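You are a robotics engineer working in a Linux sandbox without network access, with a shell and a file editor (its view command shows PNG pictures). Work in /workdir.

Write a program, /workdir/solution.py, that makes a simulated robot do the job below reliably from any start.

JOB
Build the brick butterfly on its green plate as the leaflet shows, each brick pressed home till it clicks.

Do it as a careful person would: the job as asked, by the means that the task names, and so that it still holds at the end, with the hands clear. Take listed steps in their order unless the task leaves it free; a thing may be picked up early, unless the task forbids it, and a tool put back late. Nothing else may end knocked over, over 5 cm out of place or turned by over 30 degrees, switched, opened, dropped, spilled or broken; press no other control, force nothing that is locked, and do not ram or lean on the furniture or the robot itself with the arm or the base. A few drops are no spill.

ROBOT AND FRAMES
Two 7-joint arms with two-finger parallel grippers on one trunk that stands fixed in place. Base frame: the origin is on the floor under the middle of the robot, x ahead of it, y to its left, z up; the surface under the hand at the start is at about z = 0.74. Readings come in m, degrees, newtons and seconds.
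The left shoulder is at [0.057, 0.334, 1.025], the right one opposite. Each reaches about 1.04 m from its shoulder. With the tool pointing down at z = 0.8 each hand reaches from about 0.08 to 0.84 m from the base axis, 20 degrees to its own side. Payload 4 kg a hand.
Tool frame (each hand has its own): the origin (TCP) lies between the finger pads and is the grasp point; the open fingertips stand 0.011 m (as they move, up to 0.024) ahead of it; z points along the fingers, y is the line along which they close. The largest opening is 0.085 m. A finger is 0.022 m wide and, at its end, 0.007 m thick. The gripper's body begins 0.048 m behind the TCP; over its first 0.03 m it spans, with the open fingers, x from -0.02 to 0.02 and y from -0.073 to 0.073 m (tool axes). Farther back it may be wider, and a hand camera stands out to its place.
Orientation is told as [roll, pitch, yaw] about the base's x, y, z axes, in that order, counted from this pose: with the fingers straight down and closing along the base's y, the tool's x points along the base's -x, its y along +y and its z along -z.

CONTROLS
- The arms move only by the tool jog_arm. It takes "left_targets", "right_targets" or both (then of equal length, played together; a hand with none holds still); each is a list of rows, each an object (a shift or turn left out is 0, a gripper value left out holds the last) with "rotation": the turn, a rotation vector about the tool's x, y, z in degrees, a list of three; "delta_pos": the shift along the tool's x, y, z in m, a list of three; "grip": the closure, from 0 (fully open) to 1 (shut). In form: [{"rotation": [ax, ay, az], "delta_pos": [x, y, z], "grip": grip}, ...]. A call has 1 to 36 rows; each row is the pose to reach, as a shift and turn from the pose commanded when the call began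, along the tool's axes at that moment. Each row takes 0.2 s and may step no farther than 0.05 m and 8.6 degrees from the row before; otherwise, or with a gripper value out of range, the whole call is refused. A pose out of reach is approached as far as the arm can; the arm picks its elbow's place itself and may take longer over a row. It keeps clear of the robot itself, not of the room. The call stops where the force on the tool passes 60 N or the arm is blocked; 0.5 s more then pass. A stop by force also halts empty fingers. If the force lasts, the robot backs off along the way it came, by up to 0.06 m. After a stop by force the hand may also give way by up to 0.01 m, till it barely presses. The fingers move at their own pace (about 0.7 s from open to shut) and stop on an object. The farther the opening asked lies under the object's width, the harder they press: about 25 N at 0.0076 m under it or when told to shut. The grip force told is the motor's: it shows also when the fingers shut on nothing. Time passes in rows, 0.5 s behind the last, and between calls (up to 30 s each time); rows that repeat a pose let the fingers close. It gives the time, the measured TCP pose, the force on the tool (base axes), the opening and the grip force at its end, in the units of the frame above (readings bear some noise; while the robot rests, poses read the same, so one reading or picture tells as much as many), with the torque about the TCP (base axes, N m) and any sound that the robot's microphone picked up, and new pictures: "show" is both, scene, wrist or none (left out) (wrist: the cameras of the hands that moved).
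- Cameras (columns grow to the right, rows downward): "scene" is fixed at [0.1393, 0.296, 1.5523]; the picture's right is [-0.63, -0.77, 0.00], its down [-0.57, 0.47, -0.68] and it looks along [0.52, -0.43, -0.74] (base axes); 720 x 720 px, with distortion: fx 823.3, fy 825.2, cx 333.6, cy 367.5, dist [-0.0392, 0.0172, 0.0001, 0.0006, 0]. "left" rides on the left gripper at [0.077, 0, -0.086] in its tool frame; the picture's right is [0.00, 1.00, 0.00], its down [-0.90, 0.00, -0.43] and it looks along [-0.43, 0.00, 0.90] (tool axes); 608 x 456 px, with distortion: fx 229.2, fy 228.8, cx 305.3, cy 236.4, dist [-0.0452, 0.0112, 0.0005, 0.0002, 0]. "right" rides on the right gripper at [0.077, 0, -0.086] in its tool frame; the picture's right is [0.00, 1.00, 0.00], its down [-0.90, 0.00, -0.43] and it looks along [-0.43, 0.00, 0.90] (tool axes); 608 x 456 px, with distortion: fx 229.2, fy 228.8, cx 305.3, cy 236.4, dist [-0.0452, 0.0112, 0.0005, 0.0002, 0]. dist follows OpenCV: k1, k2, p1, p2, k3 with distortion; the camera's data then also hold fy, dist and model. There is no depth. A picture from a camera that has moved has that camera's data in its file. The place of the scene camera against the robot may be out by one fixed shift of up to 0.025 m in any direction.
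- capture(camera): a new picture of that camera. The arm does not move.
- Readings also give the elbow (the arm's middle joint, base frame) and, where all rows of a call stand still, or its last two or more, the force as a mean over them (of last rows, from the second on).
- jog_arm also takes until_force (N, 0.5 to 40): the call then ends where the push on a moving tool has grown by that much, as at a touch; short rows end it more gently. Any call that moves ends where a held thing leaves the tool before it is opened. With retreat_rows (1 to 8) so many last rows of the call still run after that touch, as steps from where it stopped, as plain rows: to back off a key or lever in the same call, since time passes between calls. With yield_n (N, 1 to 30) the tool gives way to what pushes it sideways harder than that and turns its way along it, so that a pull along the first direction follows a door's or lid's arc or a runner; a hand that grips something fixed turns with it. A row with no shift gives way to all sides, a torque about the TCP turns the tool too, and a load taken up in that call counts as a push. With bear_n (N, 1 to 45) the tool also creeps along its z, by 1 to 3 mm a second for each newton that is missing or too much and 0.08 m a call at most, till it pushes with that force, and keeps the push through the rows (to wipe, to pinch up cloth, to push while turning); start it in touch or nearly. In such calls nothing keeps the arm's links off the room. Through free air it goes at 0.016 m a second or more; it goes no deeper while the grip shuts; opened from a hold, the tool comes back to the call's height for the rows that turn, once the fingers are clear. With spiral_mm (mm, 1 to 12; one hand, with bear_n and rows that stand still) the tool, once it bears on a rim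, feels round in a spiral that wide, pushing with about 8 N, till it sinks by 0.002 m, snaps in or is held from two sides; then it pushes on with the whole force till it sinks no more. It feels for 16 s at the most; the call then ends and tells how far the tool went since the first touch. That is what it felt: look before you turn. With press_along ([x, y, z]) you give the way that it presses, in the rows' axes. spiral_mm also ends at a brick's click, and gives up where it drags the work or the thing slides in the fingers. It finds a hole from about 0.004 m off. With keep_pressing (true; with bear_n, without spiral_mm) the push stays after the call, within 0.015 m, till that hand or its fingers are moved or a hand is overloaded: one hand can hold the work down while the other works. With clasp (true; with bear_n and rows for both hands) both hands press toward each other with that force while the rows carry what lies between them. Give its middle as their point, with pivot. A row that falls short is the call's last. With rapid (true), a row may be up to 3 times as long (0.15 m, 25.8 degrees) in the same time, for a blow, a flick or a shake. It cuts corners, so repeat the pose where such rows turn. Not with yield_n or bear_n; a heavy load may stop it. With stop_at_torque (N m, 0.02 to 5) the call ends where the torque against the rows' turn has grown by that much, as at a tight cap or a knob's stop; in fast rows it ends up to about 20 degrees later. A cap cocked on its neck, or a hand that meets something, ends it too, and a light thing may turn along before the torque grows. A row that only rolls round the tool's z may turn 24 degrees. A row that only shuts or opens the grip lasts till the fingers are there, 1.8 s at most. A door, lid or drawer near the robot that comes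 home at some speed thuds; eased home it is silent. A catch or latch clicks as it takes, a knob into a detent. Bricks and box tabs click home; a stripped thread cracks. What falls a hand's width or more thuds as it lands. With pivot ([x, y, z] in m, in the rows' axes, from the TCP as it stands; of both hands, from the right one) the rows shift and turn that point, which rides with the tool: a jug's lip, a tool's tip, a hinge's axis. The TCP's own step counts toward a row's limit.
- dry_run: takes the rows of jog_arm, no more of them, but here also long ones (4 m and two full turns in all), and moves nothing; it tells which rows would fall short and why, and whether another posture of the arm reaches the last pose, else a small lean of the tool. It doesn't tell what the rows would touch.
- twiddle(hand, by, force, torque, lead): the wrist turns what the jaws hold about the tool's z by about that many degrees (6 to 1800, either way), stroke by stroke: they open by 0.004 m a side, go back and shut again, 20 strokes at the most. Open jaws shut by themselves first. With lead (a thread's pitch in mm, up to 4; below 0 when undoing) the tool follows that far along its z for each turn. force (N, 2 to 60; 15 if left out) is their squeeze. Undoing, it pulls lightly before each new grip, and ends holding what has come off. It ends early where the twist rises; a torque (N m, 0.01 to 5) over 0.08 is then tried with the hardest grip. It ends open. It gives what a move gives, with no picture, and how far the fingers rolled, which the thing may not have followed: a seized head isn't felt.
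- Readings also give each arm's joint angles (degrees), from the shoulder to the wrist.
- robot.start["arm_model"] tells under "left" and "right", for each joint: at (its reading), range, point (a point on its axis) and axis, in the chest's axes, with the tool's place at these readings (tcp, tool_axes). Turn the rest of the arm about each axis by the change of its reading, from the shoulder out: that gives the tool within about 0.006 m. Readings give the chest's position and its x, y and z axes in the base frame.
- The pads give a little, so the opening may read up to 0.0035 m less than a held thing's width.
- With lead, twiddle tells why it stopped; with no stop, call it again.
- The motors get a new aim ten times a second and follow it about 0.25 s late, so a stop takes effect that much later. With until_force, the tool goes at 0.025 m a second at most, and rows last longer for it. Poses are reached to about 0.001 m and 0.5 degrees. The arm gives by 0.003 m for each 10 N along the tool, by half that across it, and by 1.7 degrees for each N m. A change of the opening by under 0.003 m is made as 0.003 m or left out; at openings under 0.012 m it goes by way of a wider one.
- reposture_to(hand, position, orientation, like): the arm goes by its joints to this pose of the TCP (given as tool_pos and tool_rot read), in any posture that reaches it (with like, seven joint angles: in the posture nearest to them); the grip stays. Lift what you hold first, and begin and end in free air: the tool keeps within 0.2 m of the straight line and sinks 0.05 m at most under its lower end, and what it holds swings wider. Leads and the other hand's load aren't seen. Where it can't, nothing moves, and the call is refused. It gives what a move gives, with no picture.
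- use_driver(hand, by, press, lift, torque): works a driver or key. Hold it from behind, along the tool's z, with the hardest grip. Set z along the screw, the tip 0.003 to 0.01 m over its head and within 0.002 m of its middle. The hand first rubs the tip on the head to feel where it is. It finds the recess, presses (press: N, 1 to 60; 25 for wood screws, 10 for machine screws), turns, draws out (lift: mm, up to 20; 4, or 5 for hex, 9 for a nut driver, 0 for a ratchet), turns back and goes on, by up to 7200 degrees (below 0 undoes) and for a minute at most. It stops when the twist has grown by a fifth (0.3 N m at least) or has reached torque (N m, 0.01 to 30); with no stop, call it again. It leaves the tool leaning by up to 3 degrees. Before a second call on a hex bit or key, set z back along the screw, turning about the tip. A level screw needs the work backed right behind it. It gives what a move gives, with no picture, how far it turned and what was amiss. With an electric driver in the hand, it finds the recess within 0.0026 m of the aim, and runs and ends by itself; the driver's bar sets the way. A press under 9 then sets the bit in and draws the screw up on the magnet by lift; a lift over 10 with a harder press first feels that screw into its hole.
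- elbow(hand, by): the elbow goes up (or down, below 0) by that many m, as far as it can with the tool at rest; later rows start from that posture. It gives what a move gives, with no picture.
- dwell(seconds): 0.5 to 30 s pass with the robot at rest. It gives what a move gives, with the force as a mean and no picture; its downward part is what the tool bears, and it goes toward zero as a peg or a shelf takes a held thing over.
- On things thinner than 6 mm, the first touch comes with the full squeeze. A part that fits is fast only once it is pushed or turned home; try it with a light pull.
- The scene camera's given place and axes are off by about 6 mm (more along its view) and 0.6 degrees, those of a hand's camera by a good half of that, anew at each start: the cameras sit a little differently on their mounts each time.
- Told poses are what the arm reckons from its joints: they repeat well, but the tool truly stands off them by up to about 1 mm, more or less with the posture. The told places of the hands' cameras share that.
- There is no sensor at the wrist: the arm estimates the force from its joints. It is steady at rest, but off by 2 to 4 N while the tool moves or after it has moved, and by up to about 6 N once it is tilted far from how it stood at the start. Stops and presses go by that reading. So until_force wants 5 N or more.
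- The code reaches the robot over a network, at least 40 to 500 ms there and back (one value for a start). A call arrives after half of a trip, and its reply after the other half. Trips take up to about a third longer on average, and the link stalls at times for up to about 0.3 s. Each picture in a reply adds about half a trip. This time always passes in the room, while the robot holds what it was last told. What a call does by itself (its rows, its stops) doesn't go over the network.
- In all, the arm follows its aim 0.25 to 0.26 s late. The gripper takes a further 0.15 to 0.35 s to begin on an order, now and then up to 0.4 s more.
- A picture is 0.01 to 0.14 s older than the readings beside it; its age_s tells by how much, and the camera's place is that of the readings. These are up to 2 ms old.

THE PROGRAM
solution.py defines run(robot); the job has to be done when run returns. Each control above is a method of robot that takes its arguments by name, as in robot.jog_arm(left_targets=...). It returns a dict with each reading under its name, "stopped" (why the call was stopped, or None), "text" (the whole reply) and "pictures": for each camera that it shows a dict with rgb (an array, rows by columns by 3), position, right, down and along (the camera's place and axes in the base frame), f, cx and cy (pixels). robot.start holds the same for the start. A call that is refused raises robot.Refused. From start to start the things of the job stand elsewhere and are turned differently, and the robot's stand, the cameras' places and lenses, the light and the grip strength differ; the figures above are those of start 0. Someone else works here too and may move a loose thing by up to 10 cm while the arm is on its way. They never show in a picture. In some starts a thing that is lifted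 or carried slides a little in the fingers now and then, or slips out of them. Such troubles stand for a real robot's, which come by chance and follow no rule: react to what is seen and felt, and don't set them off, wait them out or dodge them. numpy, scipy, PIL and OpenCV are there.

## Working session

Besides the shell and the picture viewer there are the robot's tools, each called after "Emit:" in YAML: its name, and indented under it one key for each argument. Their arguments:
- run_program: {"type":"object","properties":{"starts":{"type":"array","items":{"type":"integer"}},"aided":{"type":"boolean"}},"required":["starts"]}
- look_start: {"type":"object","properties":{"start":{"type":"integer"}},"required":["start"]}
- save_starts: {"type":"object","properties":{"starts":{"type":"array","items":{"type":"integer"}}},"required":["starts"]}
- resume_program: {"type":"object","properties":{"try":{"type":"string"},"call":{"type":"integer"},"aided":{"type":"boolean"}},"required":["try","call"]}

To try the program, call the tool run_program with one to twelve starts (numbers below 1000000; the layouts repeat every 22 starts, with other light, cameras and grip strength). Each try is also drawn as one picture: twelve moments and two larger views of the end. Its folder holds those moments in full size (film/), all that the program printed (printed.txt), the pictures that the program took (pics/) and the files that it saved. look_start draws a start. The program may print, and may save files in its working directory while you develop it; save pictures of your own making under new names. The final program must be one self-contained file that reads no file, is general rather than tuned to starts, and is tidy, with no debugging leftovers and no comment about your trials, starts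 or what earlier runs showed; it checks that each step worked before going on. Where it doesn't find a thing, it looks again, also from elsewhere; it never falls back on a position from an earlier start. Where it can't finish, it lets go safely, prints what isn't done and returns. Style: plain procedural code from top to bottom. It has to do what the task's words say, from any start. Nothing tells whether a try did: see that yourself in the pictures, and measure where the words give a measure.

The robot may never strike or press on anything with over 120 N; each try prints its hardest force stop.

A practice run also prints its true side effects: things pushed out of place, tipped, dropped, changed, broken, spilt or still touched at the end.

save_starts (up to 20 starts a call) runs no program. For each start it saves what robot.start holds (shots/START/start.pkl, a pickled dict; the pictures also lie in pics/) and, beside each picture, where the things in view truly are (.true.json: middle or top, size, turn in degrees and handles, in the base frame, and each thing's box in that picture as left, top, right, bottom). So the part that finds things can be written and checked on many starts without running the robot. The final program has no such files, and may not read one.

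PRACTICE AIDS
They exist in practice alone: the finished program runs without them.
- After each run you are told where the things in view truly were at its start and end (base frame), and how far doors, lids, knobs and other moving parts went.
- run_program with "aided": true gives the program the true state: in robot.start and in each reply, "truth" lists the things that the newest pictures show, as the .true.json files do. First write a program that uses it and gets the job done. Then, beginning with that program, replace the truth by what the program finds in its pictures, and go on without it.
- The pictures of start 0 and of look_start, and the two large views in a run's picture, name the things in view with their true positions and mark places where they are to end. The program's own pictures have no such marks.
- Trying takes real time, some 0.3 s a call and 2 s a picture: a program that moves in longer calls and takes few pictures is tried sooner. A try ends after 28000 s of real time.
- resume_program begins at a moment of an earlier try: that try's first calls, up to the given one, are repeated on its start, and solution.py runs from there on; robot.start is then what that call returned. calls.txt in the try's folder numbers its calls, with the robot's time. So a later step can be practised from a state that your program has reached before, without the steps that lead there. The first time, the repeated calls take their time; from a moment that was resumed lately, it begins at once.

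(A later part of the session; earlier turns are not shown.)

```bash
cd /workdir && wc -l dev/*.py && cat dev/head.py dev/build.py dev/rec.py
```

```text
   26 dev/build.py
   27 dev/c1.py
   23 dev/c2.py
    8 dev/data.py
    9 dev/ed.py
   69 dev/ex.py
   12 dev/geo.py
   61 dev/head.py
   20 dev/leaf.py
   24 dev/mv.py
   43 dev/off.py
   41 dev/p1_geo.py
   91 dev/p2_see.py
  136 dev/p3_fit.py
  124 dev/p4_move.py
   75 dev/p5_survey.py
  222 dev/p6_find.py
  252 dev/p7_handle.py
  211 dev/p8_build.py
   26 dev/rec.py
   10 dev/sounds.py
    8 dev/sumry.py
   29 dev/t1.py
   28 dev/t2.py
    6 dev/t3.py
   16 dev/t4.py
   12 dev/t5.py
   93 dev/vis0.py
   19 dev/x1.py
   26 dev/x2.py
 1747 total
"""Builds the brick butterfly of the leaflet on its green plate."""
from functools import lru_cache
from types import SimpleNamespace

import cv2
import numpy as np
from numpy.linalg import inv, norm
from scipy import ndimage
from scipy.optimize import least_squares
from scipy.spatial import ConvexHull, cKDTree
from scipy.spatial.transform import Rotation
from scipy.stats import theilslopes

# Bricks, in metres. A brick's frame lies in the middle of its underside; a slope falls toward its +x.
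PITCH, GAP = 0.016, 0.00025
BODY, PLATE, LIP = 0.0192, 0.0064, 0.0064
STUD_HEIGHT, STUD_RADIUS, HOLE_RADIUS = 0.004, 0.0046, 0.0029
STUDS = {"plate": (10, 10), "2x3": (3, 2), "2x2": (2, 2), "slope": (2, 2), "round": (1, 1)}
SYMMETRY = {"plate": 90, "2x3": 180, "2x2": 90, "slope": 360, "round": 360}

# The leaflet, step by step: colour, kind, column and row of the middle as seen from above, layer, turn,
# and the grip that leaves room for the fingers (closing along the brick's x or y, or on its studs).
LEAFLET = [
    (2, "black", "2x3", 4.5, 3.0, 0, 0, "y"),
    (2, "black", "2x3", 4.5, 6.0, 0, 0, "y"),
    (3, "purple", "2x3", 2.0, 3.5, 0, 90, "y"),
    (3, "purple", "2x3", 7.0, 3.5, 0, 90, "y"),
    (4, "orange", "2x2", 2.5, 6.5, 0, 90, "y"),
    (4, "orange", "2x2", 6.5, 6.5, 0, 90, "y"),
    (5, "purple", "2x3", 1.0, 1.5, 0, 90, "x"),
    (5, "purple", "2x3", 8.0, 1.5, 0, 90, "x"),
    (6, "orange", "slope", 2.5, 6.5, 1, 90, "y"),
    (6, "orange", "slope", 6.5, 6.5, 1, -90, "y"),
    (7, "pink", "2x2", 1.5, 2.5, 1, 0, "y"),
    (7, "pink", "2x2", 7.5, 2.5, 1, 0, "y"),
    (8, "black", "slope", 4.5, 6.5, 1, 180, "studs"),
    (8, "yellow", "2x2", 4.5, 4.5, 1, 0, "y"),
    (9, "black", "2x2", 4.5, 2.5, 1, 0, "y"),
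    (10, "white", "round", 1.0, 2.0, 2, 0, "y"),
    (10, "white", "round", 8.0, 2.0, 2, 0, "y"),
    (11, "black", "slope", 4.5, 2.5, 2, 180, "y"),
    (12, "red", "round", 4.0, 2.0, 3, 90, "y"),
    (12, "red", "round", 5.0, 2.0, 3, 90, "y"),
]

# Robot and room.
TABLE = 0.74
FULL_OPENING = 0.085
FINGER_HALF_WIDTH = 0.011
REACH = 0.70
WRIST = 0.31

# Pixel labels.
LABELS = ["hidden", "wood", "grey", "edge", "black", "white", "green", "purple", "pink", "red", "orange", "yellow"]
HIDDEN, WOOD, GREY, EDGE, BLACK, WHITE, GREEN, PURPLE, PINK, RED, ORANGE, YELLOW = range(len(LABELS))
WOOD_TINT = np.array([0.15, 0, -0.19])
CELL = 0.002


class Stuck(Exception):
    """The job can't be carried on."""
"""build.py [final] | build.py resume RUN CALL BODY.py [NOW]  (state of the last capture at or before CALL; NOW = call whose readings hold)"""
import glob,sys,os,pickle,base64,zlib
os.chdir('/workdir/dev')
final='final' in sys.argv
parts=['head.py']+([] if final else ['rec.py'])+sorted(glob.glob('p[0-9]_*.py'))
src='\n\n\n'.join(open(p).read().strip('\n') for p in parts)+'\n'
if final: src=''.join(l for l in src.splitlines(True) if not l.rstrip().endswith('#dbg'))
if 'resume' in sys.argv:
    run,call,body=sys.argv[2],int(sys.argv[3]),open(sys.argv[4]).read()
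    L=pickle.load(open(f'/workdir/runs/{run}/log.pkl','rb'))
    rec=[r for r in L if 'pic' in r and r['call']<=call][-1];now=[r for r in L if r['call']<=call][-1]
    sheet=next((r['sheet'] for r in L if 'sheet' in r),None)
    blob=base64.b64encode(zlib.compress(pickle.dumps((rec['state'],now['reading'],sheet,rec['call']==call))))
    src+=f'''
def run(robot):
    import base64,zlib
    state,reading,sheet,exact=pickle.loads(zlib.decompress(base64.b64decode({blob!r})))
    s=SimpleNamespace(**state);s.robot=robot;s.reading=reading;CALLS[0]={call}
    s.sheet=sheet if sheet is not None else np.array([[1.0,0.0]])
    s.places=[SimpleNamespace(step=step, colour=LABELS.index(colour), kind=kind, grip=grip,T=flat((4.5 - row) * PITCH, (4.5 - column) * PITCH, PLATE + layer * BODY, yaw)) for step, colour, kind, column, row, layer, yaw, grip in LEAFLET]
    if not exact: s.aim={{h:tool(s,h) for h in s.aim}}
    try: body(s)
    except Stuck as e: print('stuck',e)
    finally: save()
'''+body
open('/workdir/solution.py','w').write(src);compile(src,'solution.py','exec');print(len(src.splitlines()),'lines')
import pickle
np.set_printoptions(precision=2, suppress=True, linewidth=400)
OUT=[];LOG=[];CALLS=[0,0]
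def say(*a):
    if not OUT: OUT.append(open('out.txt','w'))
    print('[%d t%d]'%tuple(CALLS),*a,file=OUT[0],flush=True)
def show(T): return np.r_[T[:3,3]*1000,Rotation.from_matrix(T[:3,:3]).as_euler('xyz',degrees=True)]
def note(s,h):
    r=s.reading;CALLS[0]+=1;CALLS[1]=r['time']
    t=' | '.join(l[:130] for l in r['text'].split('\n') if not l.startswith(('time','left_','right_','chest','truth')) and 'joints allow' not in l and 'changed by as much' not in l and l.strip())
    LOG.append(dict(call=CALLS[0],hand=h,reading={k:v for k,v in r.items() if k not in('pictures','text')}))
    off=norm(s.aim[h][:3,3]-tool(s,h)[:3,3])
    if t and t!='heard: click': say('    !',h,t,'off %.1f'%(off*1000))
def keep(s,h,view,picture):
    r=s.reading;CALLS[0]+=1;CALLS[1]=r['time']
    view.rec=dict(call=CALLS[0],hand=h,reading={k:v for k,v in r.items() if k not in('pictures','text')},pic={k:v for k,v in picture.items() if k!='rgb'},marks=[],
        state=pickle.loads(pickle.dumps({k:v for k,v in vars(s).items() if k not in('robot','reading','places','dbg_labels','sheet')})))
    if hasattr(s,'sheet') and not any('sheet' in r for r in LOG): view.rec['sheet']=s.sheet
    LOG.append(view.rec)
def mark(view,model,T):
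    if hasattr(view,'rec') and len(model[0]): view.rec['marks'].append(project(view,apply(T,model[0])).astype(np.float32))
def save(): pickle.dump(LOG,open('log.pkl','wb'))
def truth_now(s,h,only=''):
    r=s.robot.capture(camera=h);CALLS[0]+=1;LOG.append(dict(call=CALLS[0],hand=h,reading=LOG[-1]['reading'],pic={},marks=[]))
    t=r['truth'];t=t['things'] if isinstance(t,dict) else t
    say('truth',*['%s %s z%d %s t%s;'%(k['name'].replace('two-by-','').replace(' brick',''),(apply(inv(s.plate),np.array(k['centre']))[:2]*1000).round(),k['centre'][2]*1000,k['foot_top_z'],k['tilt']) for k in t if only in k['name'] and k['centre'][2]>.77])
```

```bash
cd /workdir && cat dev/p1_geo.py dev/p2_see.py dev/p3_fit.py
```

```text
def frame(p=(0, 0, 0), R=np.eye(3)):
    T = np.eye(4)
    T[:3, :3], T[:3, 3] = R, p
    return T


def turn(axis, degrees):
    return frame(R=Rotation.from_euler(axis, degrees, degrees=True).as_matrix())


def flat(x, y, z, yaw=0.0):
    return frame((x, y, z)) @ turn("z", yaw)


def nudge(v):
    return frame(v[:3], Rotation.from_rotvec(v[3:]).as_matrix())


def six(T):
    return np.r_[T[:3, 3], Rotation.from_matrix(T[:3, :3]).as_rotvec()]


def apply(T, points):
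    return points @ T[:3, :3].T + T[:3, 3]


def raised(T, dz):
    return frame((0, 0, dz)) @ T


def yaw_of(T):
    return np.degrees(np.arctan2(T[1, 0], T[0, 0]))


def nearest(angle, to, period=360):
    return angle + period * round((to - angle) / period)


def hand_pose(x, y, z, heading, lean=0.0):
    """Tool pose with its camera toward `heading` and its fingers leaning that way from straight down."""
    return flat(x, y, z, heading) @ turn("x", 180) @ turn("y", lean)
def fingertip(opening):
    """How far the fingertips stand ahead of the TCP."""
    return np.interp(opening, [0.017, 0.032, 0.049, 0.068, 0.085], [0.024, 0.0233, 0.021, 0.017, 0.011])


def finger_solids(opening):
    """Corners of the pads, of the links behind them and of the palm, in the tool frame."""
    y, tip = opening / 2, fingertip(opening)
    pad = [(FINGER_HALF_WIDTH, y, y + 0.007, tip), (FINGER_HALF_WIDTH, y, y + 0.018, tip - 0.04)]
    link = [(0.0135, y, y + 0.028, tip - 0.039), (0.02, y / 2 + 0.002, 0.075, -0.045)]
    palm = [(0.02, 0, 0.075, -0.045), (0.04, 0, 0.075, -0.075)]
    return [np.array([(a * x, side * b, z) for x, inner, outer, z in part for a in (-1, 1) for b in (inner, outer)])
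            for part in (pad, link, palm) for side in (-1, 1)]


def project(view, points):
    c = (points - view.T[:3, 3]) @ view.T[:3, :3]
    z = np.maximum(c[..., 2], 1e-3)
    x, y = c[..., 0] / z, c[..., 1] / z
    k1, k2, p1, p2, k3 = view.dist
    r2 = np.minimum(x * x + y * y, 6)
    gain = 1 + r2 * (k1 + r2 * (k2 + r2 * k3))
    u = x * gain + 2 * p1 * x * y + p2 * (r2 + 2 * x * x)
    v = y * gain + 2 * p2 * x * y + p1 * (r2 + 2 * y * y)
    return np.stack([u, v], -1) * view.focal + view.centre


def sample(image, uv):
    flat_uv = uv.reshape(-1, 2).astype(np.float32)
    grid = np.vstack([flat_uv, np.zeros((256 - len(flat_uv) % 256, 2), np.float32)]).reshape(-1, 256, 2)
    values = cv2.remap(image, grid, None, cv2.INTER_CUBIC, borderMode=cv2.BORDER_REPLICATE)
    return values.reshape(-1, 3)[:len(flat_uv)].reshape(uv.shape[:-1] + (3,))


def label_at(view, points):
    u, v = np.moveaxis(np.round(project(view, points)).astype(int), -1, 0)
    return view.labels[np.clip(v, 0, view.labels.shape[0] - 1), np.clip(u, 0, view.labels.shape[1] - 1)]


def outline(view, points):
    """Mask of the pixels that the convex hull of the points covers."""
    hull = cv2.convexHull(np.round(np.clip(project(view, points), -2000, 2000) * 16).astype(np.int32))
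    return cv2.fillConvexPoly(np.zeros(view.image.shape[:2], np.uint8), hull, 1, cv2.LINE_8, 4) > 0


def floor_grid(xs, ys, z):
    x, y = np.meshgrid(xs, ys, indexing="ij")
    return np.dstack([x, y, np.full_like(x, z)])


def label_pixels(image, hidden, balance):
    """Name each pixel's colour. Hue is taken in linear light, where glare doesn't change it, and brightness is
    measured against the wood nearby."""
    smooth = (cv2.GaussianBlur(image, (0, 0), 0.9) + 8) * balance
    r, g, b = np.moveaxis(smooth ** 2.2, -1, 0)
    hue = np.degrees(np.arctan2(np.sqrt(3) * (g - b), 2 * r - g - b))
    vivid = np.log(smooth.max(-1) / smooth.min(-1))
    light = np.log(smooth).mean(-1)
    woodlike = (hue > 5) & (hue < 55) & (vivid > 0.13) & (vivid < 0.62) & ~hidden
    weight = woodlike + 1e-6
    light -= cv2.GaussianBlur(light * weight, (0, 0), 25) / cv2.GaussianBlur(weight, (0, 0), 25)
    labels = np.where(woodlike, WOOD, GREY).astype(np.uint8)
    labels[np.hypot(*np.gradient(light)) > 0.04] = EDGE
    labels[(light < np.where(woodlike, -0.8, -0.25)) & (vivid < 0.4)] = BLACK
    labels[woodlike & (image.max(-1) > 245) & (light > 0.15)] = GREY
    labels[(light > 0.38) & (vivid < 0.3)] = WHITE
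    labels[(hue > 19) & (hue < 50) & ((vivid > 0.65) | (vivid > 0.38) & (light > 0.4))] = YELLOW
    for label, low, high, least in ((GREEN, 105, 160, 0.2), (PURPLE, -118, -80, 0.3), (PINK, -45, -8, 0.25),
                                    (RED, -8, 5, 0.6), (ORANGE, 5, 19, 0.48)):
        labels[(hue > low) & (hue <= high) & (vivid > least)] = label
    labels[hidden] = HIDDEN
    return labels


def make_view(s, hand, picture):
    axes = Rotation.from_matrix(np.array([picture["right"], picture["down"], picture["along"]]).T).as_matrix()
    view = SimpleNamespace(T=frame(picture["position"], axes) @ s.mount[hand], tool=tool(s, hand),
                           calibrated=hand in s.calibrated,
                           focal=np.array([picture["f"], picture["fy"]]), dist=picture["dist"],
                           centre=np.array([picture["cx"], picture["cy"]]),
                           image=cv2.GaussianBlur(picture["rgb"].astype(np.float32), (0, 0), 0.6))
    fingers = [outline(view, apply(view.tool, part)) for part in finger_solids(s.reading[hand + "_width"])]
    hidden = ndimage.binary_dilation(np.any(fingers, 0), iterations=3 if view.calibrated else 12)
    hidden[:2], hidden[-2:], hidden[:, :2], hidden[:, -2:] = True, True, True, True
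    if hand not in s.balance:
        x, y = view.T[:2, 3]
        below = floor_grid(x + np.arange(0, 0.2, 0.004), y + np.arange(-0.2, 0.2, 0.004), s.table).reshape(-1, 3)
        colours = np.log(sample(view.image, project(view, below)).clip(0) + 8)
        s.balance[hand] = np.exp(WOOD_TINT - np.median(colours - colours[:, 1:2], 0))
    view.labels = label_pixels(view.image, hidden, s.balance[hand])
    return view
def corners(kind):
    """Corners of a part's body, without its studs."""
    a, b = (n * PITCH / 2 - GAP for n in STUDS[kind])
    top = PLATE if kind == "plate" else BODY
    if kind == "round":
        return np.array([(a * np.cos(t), a * np.sin(t), z) for t in np.arange(16) * np.pi / 8 for z in (0, top)])
    side = [(-a, 0), (a, 0), (a, LIP), (0, top), (-a, top)] if kind == "slope" else [(-a, 0), (a, 0), (a, top), (-a, top)]
    return np.array([(x, y, z) for x, z in side for y in (-b, b)])


def stud_tops(kind):
    nx, ny = STUDS[kind]
    top = (PLATE if kind == "plate" else BODY) + STUD_HEIGHT
    return np.array([((i - (nx - 1) / 2) * PITCH, (j - (ny - 1) / 2) * PITCH, top)
                     for i in range(1 if kind == "slope" else nx) for j in range(ny)])


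def circle(radius, count):
    t = np.arange(count) * 2 * np.pi / count
    return radius * np.c_[np.cos(t), np.sin(t), 0 * t]


@lru_cache(None)
def hull_points(kind):
    points = np.vstack([corners(kind)] + [top + circle(STUD_RADIUS, 8) for top in stud_tops(kind)])
    return points[ConvexHull(points).vertices]


@lru_cache(None)
def faces(kind):
    return np.unique(ConvexHull(corners(kind)).equations.round(6), axis=0)


@lru_cache(None)
def edges(kind):
    """Short pieces of the edges that a picture may show: four points each, their direction, the normals of the
    faces that meet there, and whether it is the rim of a stud, which is brighter than what lies beside it."""
    pieces, planes, points = [], faces(kind), corners(kind)
    touching = np.abs(points @ planes[:, :3].T + planes[:, 3]) < 1e-5
    for i, j in zip(*np.triu_indices(len(planes), 1)):
        ends = points[touching[:, i] & touching[:, j]]
        if len(ends) == 2:
            length = norm(ends[1] - ends[0])
            along, count = (ends[1] - ends[0]) / length, 4 * max(1, round(length / 0.006))
            margin = min(0.0008, length / 8)
            line = ends[0] + np.outer(margin + (np.arange(count) + 0.5) / count * (length - 2 * margin), along)
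            pieces += [(p, [along] * 4, (planes[i, :3], planes[j, :3]), False) for p in line.reshape(-1, 4, 3)]
    for top in stud_tops(kind):
        for arc in circle(1, 24).reshape(6, 4, 3):
            for radius, way in ((HOLE_RADIUS, 1), (STUD_RADIUS, -1)):
                pieces.append((top + radius * arc, way * np.cross([0, 0, 1], arc), [(0, 0, 1)] * 2, True))
    return [np.array(column) for column in zip(*pieces)]


def unobstructed(view, points, parts):
    """Which points the camera sees past the fingers and past the parts, a list of (kind, pose)."""
    seen = label_at(view, points) != HIDDEN
    for kind, T in parts:
        planes, back = faces(kind), inv(T)
        start, eye = apply(back, points), apply(back, view.T[:3, 3])
        height = start @ planes[:, :3].T + planes[:, 3] + 0.0003
        rate = (eye - start) @ planes[:, :3].T + 1e-12
        enter = np.where(rate < 0, -height / rate, 0).max(1).clip(0)
        leave = np.where(rate > 0, -height / rate, 1).min(1).clip(None, 1)
        seen &= enter >= leave
    return seen


def visible_edges(view, parts, T, others=()):
    """The outline and stud rims that the camera sees of parts given in the frame T."""
    found = []
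    for kind, local in parts:
        points, along, normals, rim = edges(kind)
        sight = apply(inv(T @ local), view.T[:3, 3]) - points.mean(1)
        facing = np.einsum("nk,njk->nj", sight / norm(sight, axis=1, keepdims=True), normals)
        keep = np.where(rim, facing[:, 0] > 0.2, facing[:, 0] * facing[:, 1] < 0)
        found.append((apply(local, points[keep]), along[keep] @ local[:3, :3].T, rim[keep]))
    points, along, rim = (np.concatenate(column) for column in zip(*found))
    keep = unobstructed(view, apply(T, points.mean(1)), [(kind, T @ local) for kind, local in parts] + list(others))
    return points[keep], along[keep], rim[keep]


def across(view, model, T):
    """Where the edge points lie in the picture, and the directions across the edges there."""
    uv = project(view, apply(T, model[0]))
    along = project(view, apply(T, model[0] + 1e-4 * model[1])) - uv
    return uv, along[..., ::-1] * [-1, 1] / (norm(along, axis=-1, keepdims=True) + 1e-9)


def contrast(step, rim):
    return np.where(rim, step.sum(-1) / np.sqrt(3), norm(step, axis=-1))


def edge_contrast(view, model, T):
    uv, normal = across(view, model, T)
    return contrast((sample(view.image, uv + 0.8 * normal) - sample(view.image, uv - 0.8 * normal)).mean(1), model[2])


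def edge_score(view, model, T):
    return np.tanh(edge_contrast(view, model, T) / 25).sum()


def best_of(view, model, poses):
    return max(poses, key=lambda T: edge_score(view, model, T))


def edge_offsets(view, model, uv, normal, span):
    """How far each piece of edge lies from where the picture shows it, and how clear it is there."""
    steps = np.arange(-span - 1, span + 1.01, 0.5)
    profile = sample(view.image, uv[:, :, None] + normal[:, :, None] * steps[:, None]).mean(1)
    response = contrast(profile[:, 2:] - profile[:, :-2], model[2][:, None])
    before, middle, after, steps = response[:, :-2], response[:, 1:-1], response[:, 2:], steps[2:-2]
    peaks = np.where((middle >= before) & (middle > after), middle.clip(0), 0)
    k = np.arange(len(uv)), np.argmax(peaks * np.exp(-0.5 * (steps / span) ** 2), 1)
    offset = steps[k[1]] + 0.25 * (before[k] - after[k]) / np.minimum(before[k] - 2 * middle[k] + after[k], -1e-6)
    return np.where(peaks[k] > 0, offset, 0), peaks[k]


def fit(view, model, T, sigma, prior=None):
    """Refine a pose on the picture's edges; sigma tells how far it may plausibly lie from the prior, in its frame.
    Also returns the share of the edges that match."""
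    prior = T if prior is None else prior
    x, sigma = six(inv(prior) @ T), np.array(sigma)
    if len(model[0]) < 10:
        return T, 0.0
    for span in (2.5, 2, 1.5, 1.5, 1.5, 1.5):
        uv, normal = across(view, model, prior @ nudge(x))
        offset, strength = edge_offsets(view, model, uv, normal, span)
        J = np.stack([((project(view, apply(prior @ nudge(x + e), model[0])) - uv) * normal).sum(-1).mean(1) / 1e-5
                      for e in np.eye(6) * 1e-5], 1)
        trust, dx = strength ** 2 / (strength ** 2 + np.median(strength) ** 2 + 1) / 0.4 ** 2, np.zeros(6)
        for _ in range(6):
            weight = trust / (1 + (3 * (offset - J @ dx) / span) ** 2) ** 2
            dx = np.linalg.solve(J.T @ (J * weight[:, None]) + np.diag(sigma ** -2), J.T @ (weight * offset) - x / sigma ** 2)
        x = x + dx
    return prior @ nudge(x), np.mean((np.abs(offset - J @ dx) < 0.7) & (strength > 2))
```

```bash
cd /workdir && cat dev/p4_move.py dev/p5_survey.py dev/p6_find.py
```

```text
def tool(s, hand):
    R = Rotation.from_euler("xyz", s.reading[hand + "_tool_rot"], degrees=True).as_matrix()
    return frame(s.reading[hand + "_tool_pos"], R @ np.diag([-1.0, 1.0, -1.0]))


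def bearing(s, hand, p):
    d = p[:2] - s.shoulder[hand][:2]
    return np.degrees(np.arctan2(d[1], d[0]))


def radius(s, hand, p):
    return norm(p[..., :2] - s.shoulder[hand][:2], axis=-1)


def heading_of(T):
    return np.degrees(np.arctan2(T[0, 1], -T[1, 1]))


def reachable(s, hand, T):
    return norm(T[:3, 3] - WRIST * T[:3, 2] - s.shoulder[hand]) < REACH + 0.005


def path(s, hand, goals, step):
    """Poses one row apart through the goals; the wrist turns the way that keeps it off its stop."""
    poses, A = [], s.aim[hand]
    ha = nearest(heading_of(A), bearing(s, hand, A[:3, 3]) + s.wrist_sign[hand] * s.reading[hand + "_joint angles"][6])
    for B in goals:
        hb = nearest(heading_of(B), bearing(s, hand, B[:3, 3]))
        ta, tb = (frame(R=(turn("z", -h) @ T)[:3, :3]) for h, T in ((ha, A), (hb, B)))
        tilt, shift = six(inv(ta) @ tb), B[:3, 3] - A[:3, 3]
        angle = np.hypot(hb - ha, np.degrees(norm(tilt)))
        n = max(1, int(np.ceil(max(norm(shift) / step, angle / 8))))
        for k in np.arange(1, n + 1) / n:
            poses.append(flat(*(A[:3, 3] + k * shift), ha + k * (hb - ha)) @ ta @ nudge(k * tilt))
        A, ha = B, hb
    return poses


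def move(s, hand, *goals, step=0.04, rest=1, opening=None, **options):
    """Move through the goals. Returns whether the hand got there without being stopped or falling short."""
    poses = path(s, hand, goals, step)
    poses += [poses[-1] if poses else s.aim[hand]] * rest
    while poses:
        back = inv(s.aim[hand])
        steps = [six(back @ T) for T in poses[:36]]
        count = next((k for k, v in enumerate(steps) if norm(v[3:]) > 2.9), len(steps))
        rows = [{"delta_pos": v[:3].tolist(), "rotation": np.degrees(v[3:]).tolist()} for v in steps[:count]]
        if opening is not None:
            rows[0]["grip"] = float(np.clip(1 - opening / FULL_OPENING, 0, 1))
        s.aim[hand], poses = poses[count - 1], poses[count:]
        s.reading = s.robot.jog_arm(**{hand + "_targets": rows}, **options)
        s.clicked |= "click" in s.reading["text"]
        note(s, hand)  #dbg
        off = six(inv(s.aim[hand]) @ tool(s, hand))
        in_air = bool(goals) and not options
        if s.reading["stopped"] or in_air and (norm(off[:3]) > 0.002 or norm(off[3:]) > 0.02):
            s.aim[hand] = tool(s, hand)
            return False
        if in_air:
            s.aim[hand] = s.aim[hand] @ nudge(0.2 * off)
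    return True


def sink(s, hand, z, past=0.0, force=7, step=0.005):
    """Lower the hand to the height z or so far past it, or till it meets something. Returns its height above z."""
    move(s, hand, raised(s.aim[hand], z - past - s.aim[hand][2, 3]), step=step, until_force=force)
    return tool(s, hand)[2, 3] - z


def lift(s, hand, dz, step=0.01):
    move(s, hand, raised(s.aim[hand], dz), step=step)


def set_fingers(s, hand, opening):
    move(s, hand, opening=opening, rest=2)
    return s.reading[hand + "_width"]


def drawn_in(s, hand, T):
    """The nearest place to T where the hand may turn any way."""
    p, shoulder = T[:3, 3].copy(), s.shoulder[hand]
    p[:2] = shoulder[:2] + (p - shoulder)[:2] * min(1, REACH / radius(s, hand, p))
    p[1] = np.clip(p[1], -0.55, 0.55)
    return frame(p, T[:3, :3])


def travel(s, hand, goal, opening=None):
    """Go to a pose, as low as the bricks and the model allow, after the other hand has made room."""
    if s.working not in (None, hand):
        park(s, s.working)
    s.working = hand
    for _ in range(3):
        stops = [s.aim[hand], drawn_in(s, hand, s.aim[hand]), drawn_in(s, hand, goal), goal]
        z = s.table + BODY + STUD_HEIGHT + 0.05
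        if s.plate is not None:
            line = np.vstack([np.linspace(A[:2, 3], B[:2, 3], 40) for A, B in zip(stops, stops[1:])])
            if norm(line - s.plate[:2, 3], axis=1).min() < 0.16:
                z = max(z, s.table + model_height(s) + 0.05)
        route = [raised(T, max(0, z - T[2, 3])) for T in stops]
        if move(s, hand, *route, goal, step=0.04 if s.held is None else 0.022, opening=opening, rest=2):
            return True
    return False


def park(s, hand):
    x, y, _ = s.shoulder[hand]
    s.working = None
    travel(s, hand, hand_pose(x + 0.36, 1.35 * y, s.table + 0.26, 0))
    s.working = None


def look(s, hand):
    reply = s.robot.capture(camera=hand)
    s.clicked |= "click" in reply["text"]
    picture = reply["pictures"][hand]
    view = make_view(s, hand, picture)
    keep(s, hand, view, picture)  #dbg
    return view


def leaned(s, hand, point, heading, ahead, leans=(0, 15, 25, 35, 45)):
    """The most upright pose within reach that has the point so far ahead of the TCP, or None."""
    poses = (hand_pose(*point, heading, lean) @ frame((0, 0, -ahead)) for lean in leans)
    return next((T for T in poses if reachable(s, hand, T)), None)
def patches(mask, bridge=1):
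    numbers, count = ndimage.label(ndimage.binary_dilation(mask, iterations=bridge))
    numbers[~mask] = 0
    return [np.nonzero(numbers == k + 1) for k in range(count)]


def filled(mask):
    hull = cv2.convexHull(cv2.findNonZero(np.uint8(mask)))
    return cv2.fillConvexPoly(np.zeros(mask.shape, np.uint8), hull, 1) > 0


def map_table(s, views):
    """Find the table's front edge, the leaflet, and roughly the plate, in a plan pieced together from the pictures."""
    grid = floor_grid(np.arange(0.4, 1.06, CELL), np.arange(-0.85, 0.6, CELL), s.table + PLATE)
    layers = np.array([label_at(view, grid) for view in views])
    slant = np.array([norm(grid[..., :2] - view.T[:2, 3], axis=-1) for view in views])
    labels = np.take_along_axis(layers, (slant + (layers == HIDDEN)).argmin(0)[None], 0)[0]
    middle = labels[:, np.abs(grid[0, :, 1]) < 0.3]
    s.front = grid[np.argmax((middle == WOOD).sum(1) > 0.4 * middle.shape[1]), 0, 0]
    printed = (labels == GREEN) & (grid[..., 0] > 0.9) & (np.abs(grid[..., 1]) < 0.45)
    sheet = np.zeros_like(printed)
    for cells in patches(labels > GREY, 2) if printed.any() else []:
        x, y = grid[cells][:, :2].T
        if len(x) > 30 and x.max() > 0.98 and x.min() > 0.75 and abs(y.mean() - np.median(grid[printed][:, 1])) < 0.36:
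            sheet[cells] = True
    if sheet.any():
        columns = sheet.any(0)
        slope, offset = theilslopes(grid[sheet.argmax(0)[columns], 0, 0], grid[0, columns, 1], method="joint")[:2]
        sheet = filled(sheet & (grid[..., 0] > slope * grid[..., 1] + offset - 0.006))
    s.sheet = grid[sheet][:, :2]
    green = patches((labels == GREEN) & ~sheet & (grid[..., 0] > s.front), 2)
    square = [cells for cells in green if 0.008 < len(cells[0]) * CELL ** 2 < 0.032]
    s.dbg_labels = labels  #dbg
    return grid[max(square, key=lambda cells: len(cells[0]))].mean(0)[:2] if square else None


def colour_patches(s, view, colour, centre, radius):
    """Brick-sized patches of a colour around a place, as points at half a brick's height."""
    span = np.arange(-radius, radius, CELL)
    grid = floor_grid(centre[0] + span, centre[1] + span, s.table + 0.012)
    least, most = (0.5e-4, 7e-4) if colour in (RED, WHITE) else (2.5e-4, 50e-4)
    mask = ndimage.binary_opening(label_at(view, grid) == colour, np.ones((2, 2)))
    return [grid[cells] for cells in patches(mask) if least < len(cells[0]) * CELL ** 2 < most]


def middle_of(points):
    return (points.min(0) + points.max(0)) / 2


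def find_bricks(s, views):
    """Loose bricks on the table, each from the picture that shows it most nearly from above."""
    found, bricks = [], []
    taken = cKDTree(np.vstack([s.sheet, footprint("plate", s.plate)]))
    for view in views:
        for colour in (BLACK, WHITE, PURPLE, PINK, RED, ORANGE, YELLOW):
            for points in colour_patches(s, view, colour, view.T[:2, 3], 0.3):
                middle = middle_of(points)
                slant = norm(middle[:2] - view.T[:2, 3])
                ring = label_at(view, middle + circle(norm(points - middle, axis=1).max() + 0.01, 40))
                if (slant < 0.27 and s.front < middle[0] < 1.0 and np.mean(ring == WOOD) > 0.35
                        and taken.query(middle[:2])[0] > 0.008):
                    small = len(points) * CELL ** 2 < (1.5e-4 if colour in (RED, WHITE) else 7e-4)
                    found.append((slant + 0.3 * small + 0.3 * np.mean(ring == HIDDEN) + (colour == WHITE) + 0.1 * (colour in (BLACK, YELLOW)), colour, points))
    for _, colour, points in sorted(found, key=lambda item: item[0]):
        at = middle_of(points)[:2]
        if all(norm(other.cells - at, axis=1).min() > 0.012 and norm(points[:, :2] - other.at, axis=1).min() > 0.006
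               for other in bricks):
            bricks.append(SimpleNamespace(colour=colour, kind=None, T=None, at=at, cells=points[:, :2]))
    return bricks


def footprint(kind, T):
    """Points spread over the ground that a part covers."""
    a, b = (np.linspace(-1, 1, 4 * n + 1) * (n * PITCH / 2 - GAP) for n in STUDS[kind])
    return apply(T, floor_grid(a, b, 0).reshape(-1, 3))[:, :2]
def model_parts(s):
    return [("plate", np.eye(4))] + [(place.kind, place.T) for place in s.built]


def model_height(s):
    return max(T[2, 3] + hull_points(kind)[:, 2].max() for kind, T in model_parts(s))


def misfits(s, view, T, others=()):
    """How many cells of the plate, and of a ring around it, show another colour than the model has there."""
    cells = floor_grid(*[(np.arange(12) - 5.5) * PITCH] * 2, 0).reshape(-1, 1, 3)
    spots = (cells + circle(0.004, 4)).reshape(-1, 3)
    wanted = np.where(np.abs(spots).max(1) < 5 * PITCH, GREEN, WOOD)
    spots[wanted == GREEN, 2] = PLATE
    for place in s.built:
        local = apply(inv(place.T), spots)[:, :2]
        inside = np.all(np.abs(local) < np.array(STUDS[place.kind]) * PITCH / 2, axis=1)
        drop = local[inside, 0].clip(0) * (BODY - LIP) / PITCH * (place.kind == "slope")
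        wanted[inside], spots[inside, 2] = place.colour, place.T[2, 3] + BODY - drop
    points = apply(T, spots)
    seen = unobstructed(view, points, [(kind, T @ local) for kind, local in model_parts(s)] + list(others))
    labels = label_at(view, points)
    wrong = np.where(wanted == WOOD, labels == GREEN,
                     (labels != wanted) & ((labels >= GREEN) | (labels == WOOD) & (wanted == GREEN)))
    return int(np.sum((wrong & seen & ~((wanted == ORANGE) & (labels == YELLOW))).reshape(-1, 4).all(1)))


def track_plate(s, view, T, others=()):
    """The plate's pose in a picture, from a guess that is within a few millimetres; None if it isn't there."""
    parts = model_parts(s)
    model = visible_edges(view, parts, T, others)
    if len(model[0]) < 100:
        return None
    few = [column[::max(1, len(column) // 250)] for column in model]
    if view.calibrated:
        guesses, sigma = [T @ turn("z", yaw) for yaw in (-3, -1.5, 0, 1.5, 3)], (0.005, 0.005, 0.0005, 0.003, 0.003, 0.05)
    else:
        guesses = [frame(k * (T - view.T)[:3, 3]) @ T for k in np.arange(-0.06, 0.061, 0.015)]
        sigma = (0.01, 0.01, 0.01, 0.02, 0.02, 0.05)
    span = np.arange(-0.006, 0.0061, 0.0012)
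    T = best_of(view, few, [guess @ frame((x, y, 0)) for guess in guesses for x in span for y in span])
    T, share = fit(view, visible_edges(view, parts, T, others), T, sigma)
    wrong = misfits(s, view, T, others)
    say("  plate", show(T), "share %.2f" % share, "wrong", wrong)  #dbg
    mark(view, visible_edges(view, parts, T, others), T)  #dbg
    return T if share > 0.45 and wrong <= 4 else None


def level(s, T):
    return flat(T[0, 3], T[1, 3], s.table, yaw_of(T))


def find_plate(s, view, near, yaw, others=()):
    """The plate's pose from its green outline; of its four turns, the one that suits the bricks on it and `yaw`."""
    span, side = np.arange(-0.22, 0.22, 0.001), 10 * PITCH
    grid = floor_grid(near[0] + span, near[1] + span, s.table + PLATE)
    green = ndimage.binary_opening(label_at(view, grid) == GREEN)
    pieces = sorted((np.float32(grid[cells][:, :2]) for cells in patches(green, 2) if len(cells[0]) > 40), key=len)[::-1]
    for points in pieces[:3]:
        for piece in pieces:
            if max(cv2.minAreaRect(np.vstack([points, piece]))[1]) < 1.08 * side:
                points = np.vstack([points, piece])
        centre, size, angle = cv2.minAreaRect(points)
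        if min(size) < 0.6 * side:
            continue
        xs, ys = ([0] if length > 0.95 * side else np.array([-0.5, 0.5]) * (side - length) for length in size)
        poses = [flat(*centre, s.table, angle) @ flat(x, y, 0, nearest(angle, yaw, 90) - angle + more)
                 for more in (0, 90, -90, 180) for x in xs for y in ys]
        for guess in sorted(poses, key=lambda T: misfits(s, view, T, others))[:len(xs) * len(ys)]:
            T = track_plate(s, view, guess, others)
            if T is not None:
                return T
    return None


def overview(s, near, yaw):
    """Look down on the plate, from more than one place if need be, and note where it lies."""
    hand = s.builder
    for back, side, height in ((0.085, 0, 0.13), (0.1, 0.04, 0.2), (0.12, -0.06, 0.24)):
        travel(s, hand, drawn_in(s, hand, hand_pose(near[0] - back, near[1] + side, s.table + height, 0, 25)))
        view = look(s, hand)
        T = find_plate(s, view, near, yaw)
        if T is not None:
            s.plate = level(s, T)
            return view
    return None


def survey(s):
    """Look the whole table over from above, and note the plate and the loose bricks."""
    views, near, far = [], (0.5, 20), (0.68, 30)
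    sway = 0.03 * (s.surveys % 3 - 1) * (s.surveys > 0)
    s.surveys += 1
    for hand, stops in (("left", [(near, 0.08), (far, 0.08), (far, 0.3), (near, 0.3)]),
                        ("right", [(near, -0.34), (near, -0.52), (far, -0.52), (far, -0.34), (far, -0.13), (near, -0.13)])):
        for (x, lean), y in stops:
            travel(s, hand, hand_pose(x, y + sway, s.table + 0.22, 0, lean), opening=FULL_OPENING)
            views.append(look(s, hand))
    centre = map_table(s, views)
    if centre is None:
        return False
    s.builder = s.builder or min(s.shoulder, key=lambda hand: radius(s, hand, centre))
    if overview(s, centre, 0 if s.plate is None else yaw_of(s.plate)) is None:
        return False
    s.loose = find_bricks(s, views)
    s.span = min([b.at[1] for b in s.loose] + [s.span[0]]), max([b.at[1] for b in s.loose] + [s.span[1]])
    say("survey", len(s.loose), "front", s.front, *["%s %d,%d" % (LABELS[b.colour], *b.at * 1000) for b in s.loose])  #dbg
    return True


def stud_contrast(view, tops):
    """How clearly a stud's rim shows at each of these points."""
    rims = [tops[..., None, :] + circle(radius, 12) for radius in (0.0018, (STUD_RADIUS + HOLE_RADIUS) / 2, 0.0055)]
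    hole, rim, beside = (sample(view.image, project(view, points)).mean(-1) for points in rims)
    return (np.clip(rim - hole, -30, 30) + np.clip(rim - beside, -30, 30)).mean(-1) / 2 * (label_at(view, tops) != HIDDEN)


def rough_matches(view, colour, kind, at):
    """For each turn of a brick, the pose near that point which best suits the colour and the studs in the picture."""
    worth = np.full(len(LABELS), -1, np.float32)
    worth[[HIDDEN, GREY, EDGE, BLACK, WHITE]] = 0, 0.2, 0.1, 0, 0.3
    worth[YELLOW] = 0.5 if colour == ORANGE else -1
    worth[colour] = 1
    span, middle = np.arange(-0.04, 0.0401, 0.001), at + (0, 0, BODY / 2)
    studs = stud_contrast(view, at + floor_grid(span, span, BODY + STUD_HEIGHT))
    studs = np.minimum(studs / max(0.8 * studs.max(), 2), 1) - 0.3
    shifts = floor_grid(span[22:-22], span[22:-22], 0).reshape(-1, 3)
    per_metre = (project(view, middle + np.eye(3)[:2] * 1e-3) - project(view, middle)) / 1e-3
    margin, matches = 400, []
    picture = np.pad(worth[view.labels], margin)
    du, dv = np.round(shifts[:, :2] @ per_metre).astype(int).T
    for yaw in [0] if kind == "round" else np.arange(0, SYMMETRY[kind], 5):
        uv = project(view, apply(flat(*at, yaw), hull_points(kind))).clip(-100, np.array(view.labels.shape[::-1]) + 100)
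        (u, v), (w, h) = uv.min(0).astype(int) + margin, np.ptp(uv, axis=0).astype(int) + 2
        hull = cv2.convexHull(np.int32((uv + margin - (u, v)) * 16))
        stencil = cv2.fillConvexPoly(np.zeros((h, w), np.float32), hull, 1, cv2.LINE_8, 4)
        window = picture[v + dv.min():v + h + dv.max(), u + du.min():u + w + du.max()]
        cover = cv2.matchTemplate(window, stencil, cv2.TM_CCORR)[dv - dv.min(), du - du.min()] / abs(np.linalg.det(per_metre))
        tops = (shifts[:, None] + apply(turn("z", yaw), stud_tops(kind)))[..., :2]
        score = cover / 4e-4 + ndimage.map_coordinates(studs, (tops.T - span[0]) / 0.001, order=1).sum(0)
        k = score.argmax()
        matches.append(SimpleNamespace(score=score[k], cover=cover[k], T=flat(*at + shifts[k], yaw)))
    return matches


def identify(s, view, colour, at):
    """The kind and pose of the upright brick of that colour at about that place, or None."""
    readings = []
    for kind in sorted({place.kind for place in s.places if place.colour == colour}):
        matches, part = rough_matches(view, colour, kind, np.r_[at, s.table]), [(kind, np.eye(4))]
        first = max(range(len(matches)), key=lambda k: matches[k].score)
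        for k in range(first, first + len(matches), 18):
            match = max((matches[j % len(matches)] for j in range(k - 3, k + 4)), key=lambda match: match.score)
            model = visible_edges(view, part, match.T)
            if len(model[0]) < 10:
                continue
            span = np.arange(-0.002, 0.0021, 0.001)
            T = best_of(view, model, [match.T @ flat(x, y, 0, yaw) for x in span for y in span for yaw in (0, -4, 4)])
            sigma = (0.005, 0.005, 0.001, 0.004, 0.004, 1e-4 if kind == "round" else 0.2)
            T, share = fit(view, visible_edges(view, part, T), T, sigma)
            readings.append(SimpleNamespace(kind=kind, T=T, cover=match.cover, share=share,
                                            studs=stud_contrast(view, apply(T, stud_tops(kind)))))
    if not readings:
        return None
    clear = max(max(r.studs.mean() for r in readings), 2)
    for r in readings:
        r.score = np.sum(np.minimum(r.studs / clear, 1) - 0.4) + 4 * r.share + r.cover / 4e-4
        if r.kind == "slope":
            r.score -= stud_contrast(view, apply(r.T, stud_tops("2x2")[2:])).min().clip(0) / clear
    best = max(readings, key=lambda r: r.score)
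    say("  identify", LABELS[colour], *["| %s %s sc %.1f cov %.1f sh %.2f st %s" % (r.kind, show(r.T)[[0, 1, 2, 5]].round(1), r.score, r.cover * 1e4, r.share, r.studs.round().astype(int)) for r in sorted(readings, key=lambda r: -r.score)[:2]])  #dbg
    mark(view, visible_edges(view, [(best.kind, np.eye(4))], best.T), best.T)  #dbg
    cover = best.cover / (np.prod(STUDS[best.kind]) * PITCH ** 2)
    return best if best.share > (0.62 if cover > 0.4 else 0.78) and cover > 0.05 and best.studs.min() > 1.5 else None


def note_brick(s, brick, kind, T):
    brick.kind, brick.T, brick.at, brick.cells = kind, level(s, T), T[:2, 3], footprint(kind, T)


def inspect(s, hand, brick, heading):
    """Look at a loose brick from close by, and note its kind and pose. Returns whether it is there."""
    pose = leaned(s, hand, (*brick.at, s.table + 0.012), heading, 0.065)
    if pose is None or not travel(s, hand, pose @ frame((-0.02, 0, 0)), opening=FULL_OPENING):
        return False
    seen = identify(s, look(s, hand), brick.colour, brick.at)
    if seen is not None:
        note_brick(s, brick, seen.kind, seen.T)
    return seen is not None


def calibrate(s, hand):
    """Find how a hand's camera really sits on its mount. The building hand looks at the plate from several sides;
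    the other one compares what it sees with what the building hand saw."""
    ahead, sights = bearing(s, hand, s.plate[:3, 3]), []
    if hand == s.builder:
        stands = [(-0.02, 0.03, 0.11, 90), (-0.06, -0.03, 0.1, 0), (-0.02, 0.03, 0.09, 0), (-0.02, -0.03, 0.11, -90)]
        poses = [drawn_in(s, hand, flat(*s.plate[:3, 3], ahead) @ hand_pose(*stand)) for stand in stands]
    else:
        poses = [leaned(s, hand, s.plate[:3, 3], ahead, away, (25, 35, 45, 55)) for away in (0.14, 0.18, 0.22, 0.26)]
        poses = [T for T in poses if T is not None][:1]
    for pose in poses:
        travel(s, hand, pose, opening=FULL_OPENING)
        view = look(s, hand)
        T = find_plate(s, view, s.plate[:2, 3], yaw_of(s.plate))
        if T is None:
            return False
        sights.append((view.T, inv(view.T) @ T))
    free = hand == s.builder

    def errors(x):
        plate = inv(s.plate @ flat(x[6], x[7], 0, x[8])) if free else inv(s.plate)
        misses = [six(plate @ camera @ nudge(x[:6]) @ seen) * np.repeat([1000, 200], 3) for camera, seen in sights]
        return np.r_[np.ravel(misses), x[:3] * 50, x[3:6] * 30]

    x = least_squares(errors, np.zeros(9), x_scale=[0.001] * 8 + [1]).x
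    say("calibration", hand, x[:3] * 1000, np.degrees(x[3:6]), "worst", np.abs(errors(x)).max())  #dbg
    if np.abs(errors(x)).max() > 1.5:
        return False
    s.mount[hand], s.plate = nudge(x[:6]), s.plate @ flat(x[6], x[7], 0, x[8])
    s.calibrated.append(hand)
    return True
```

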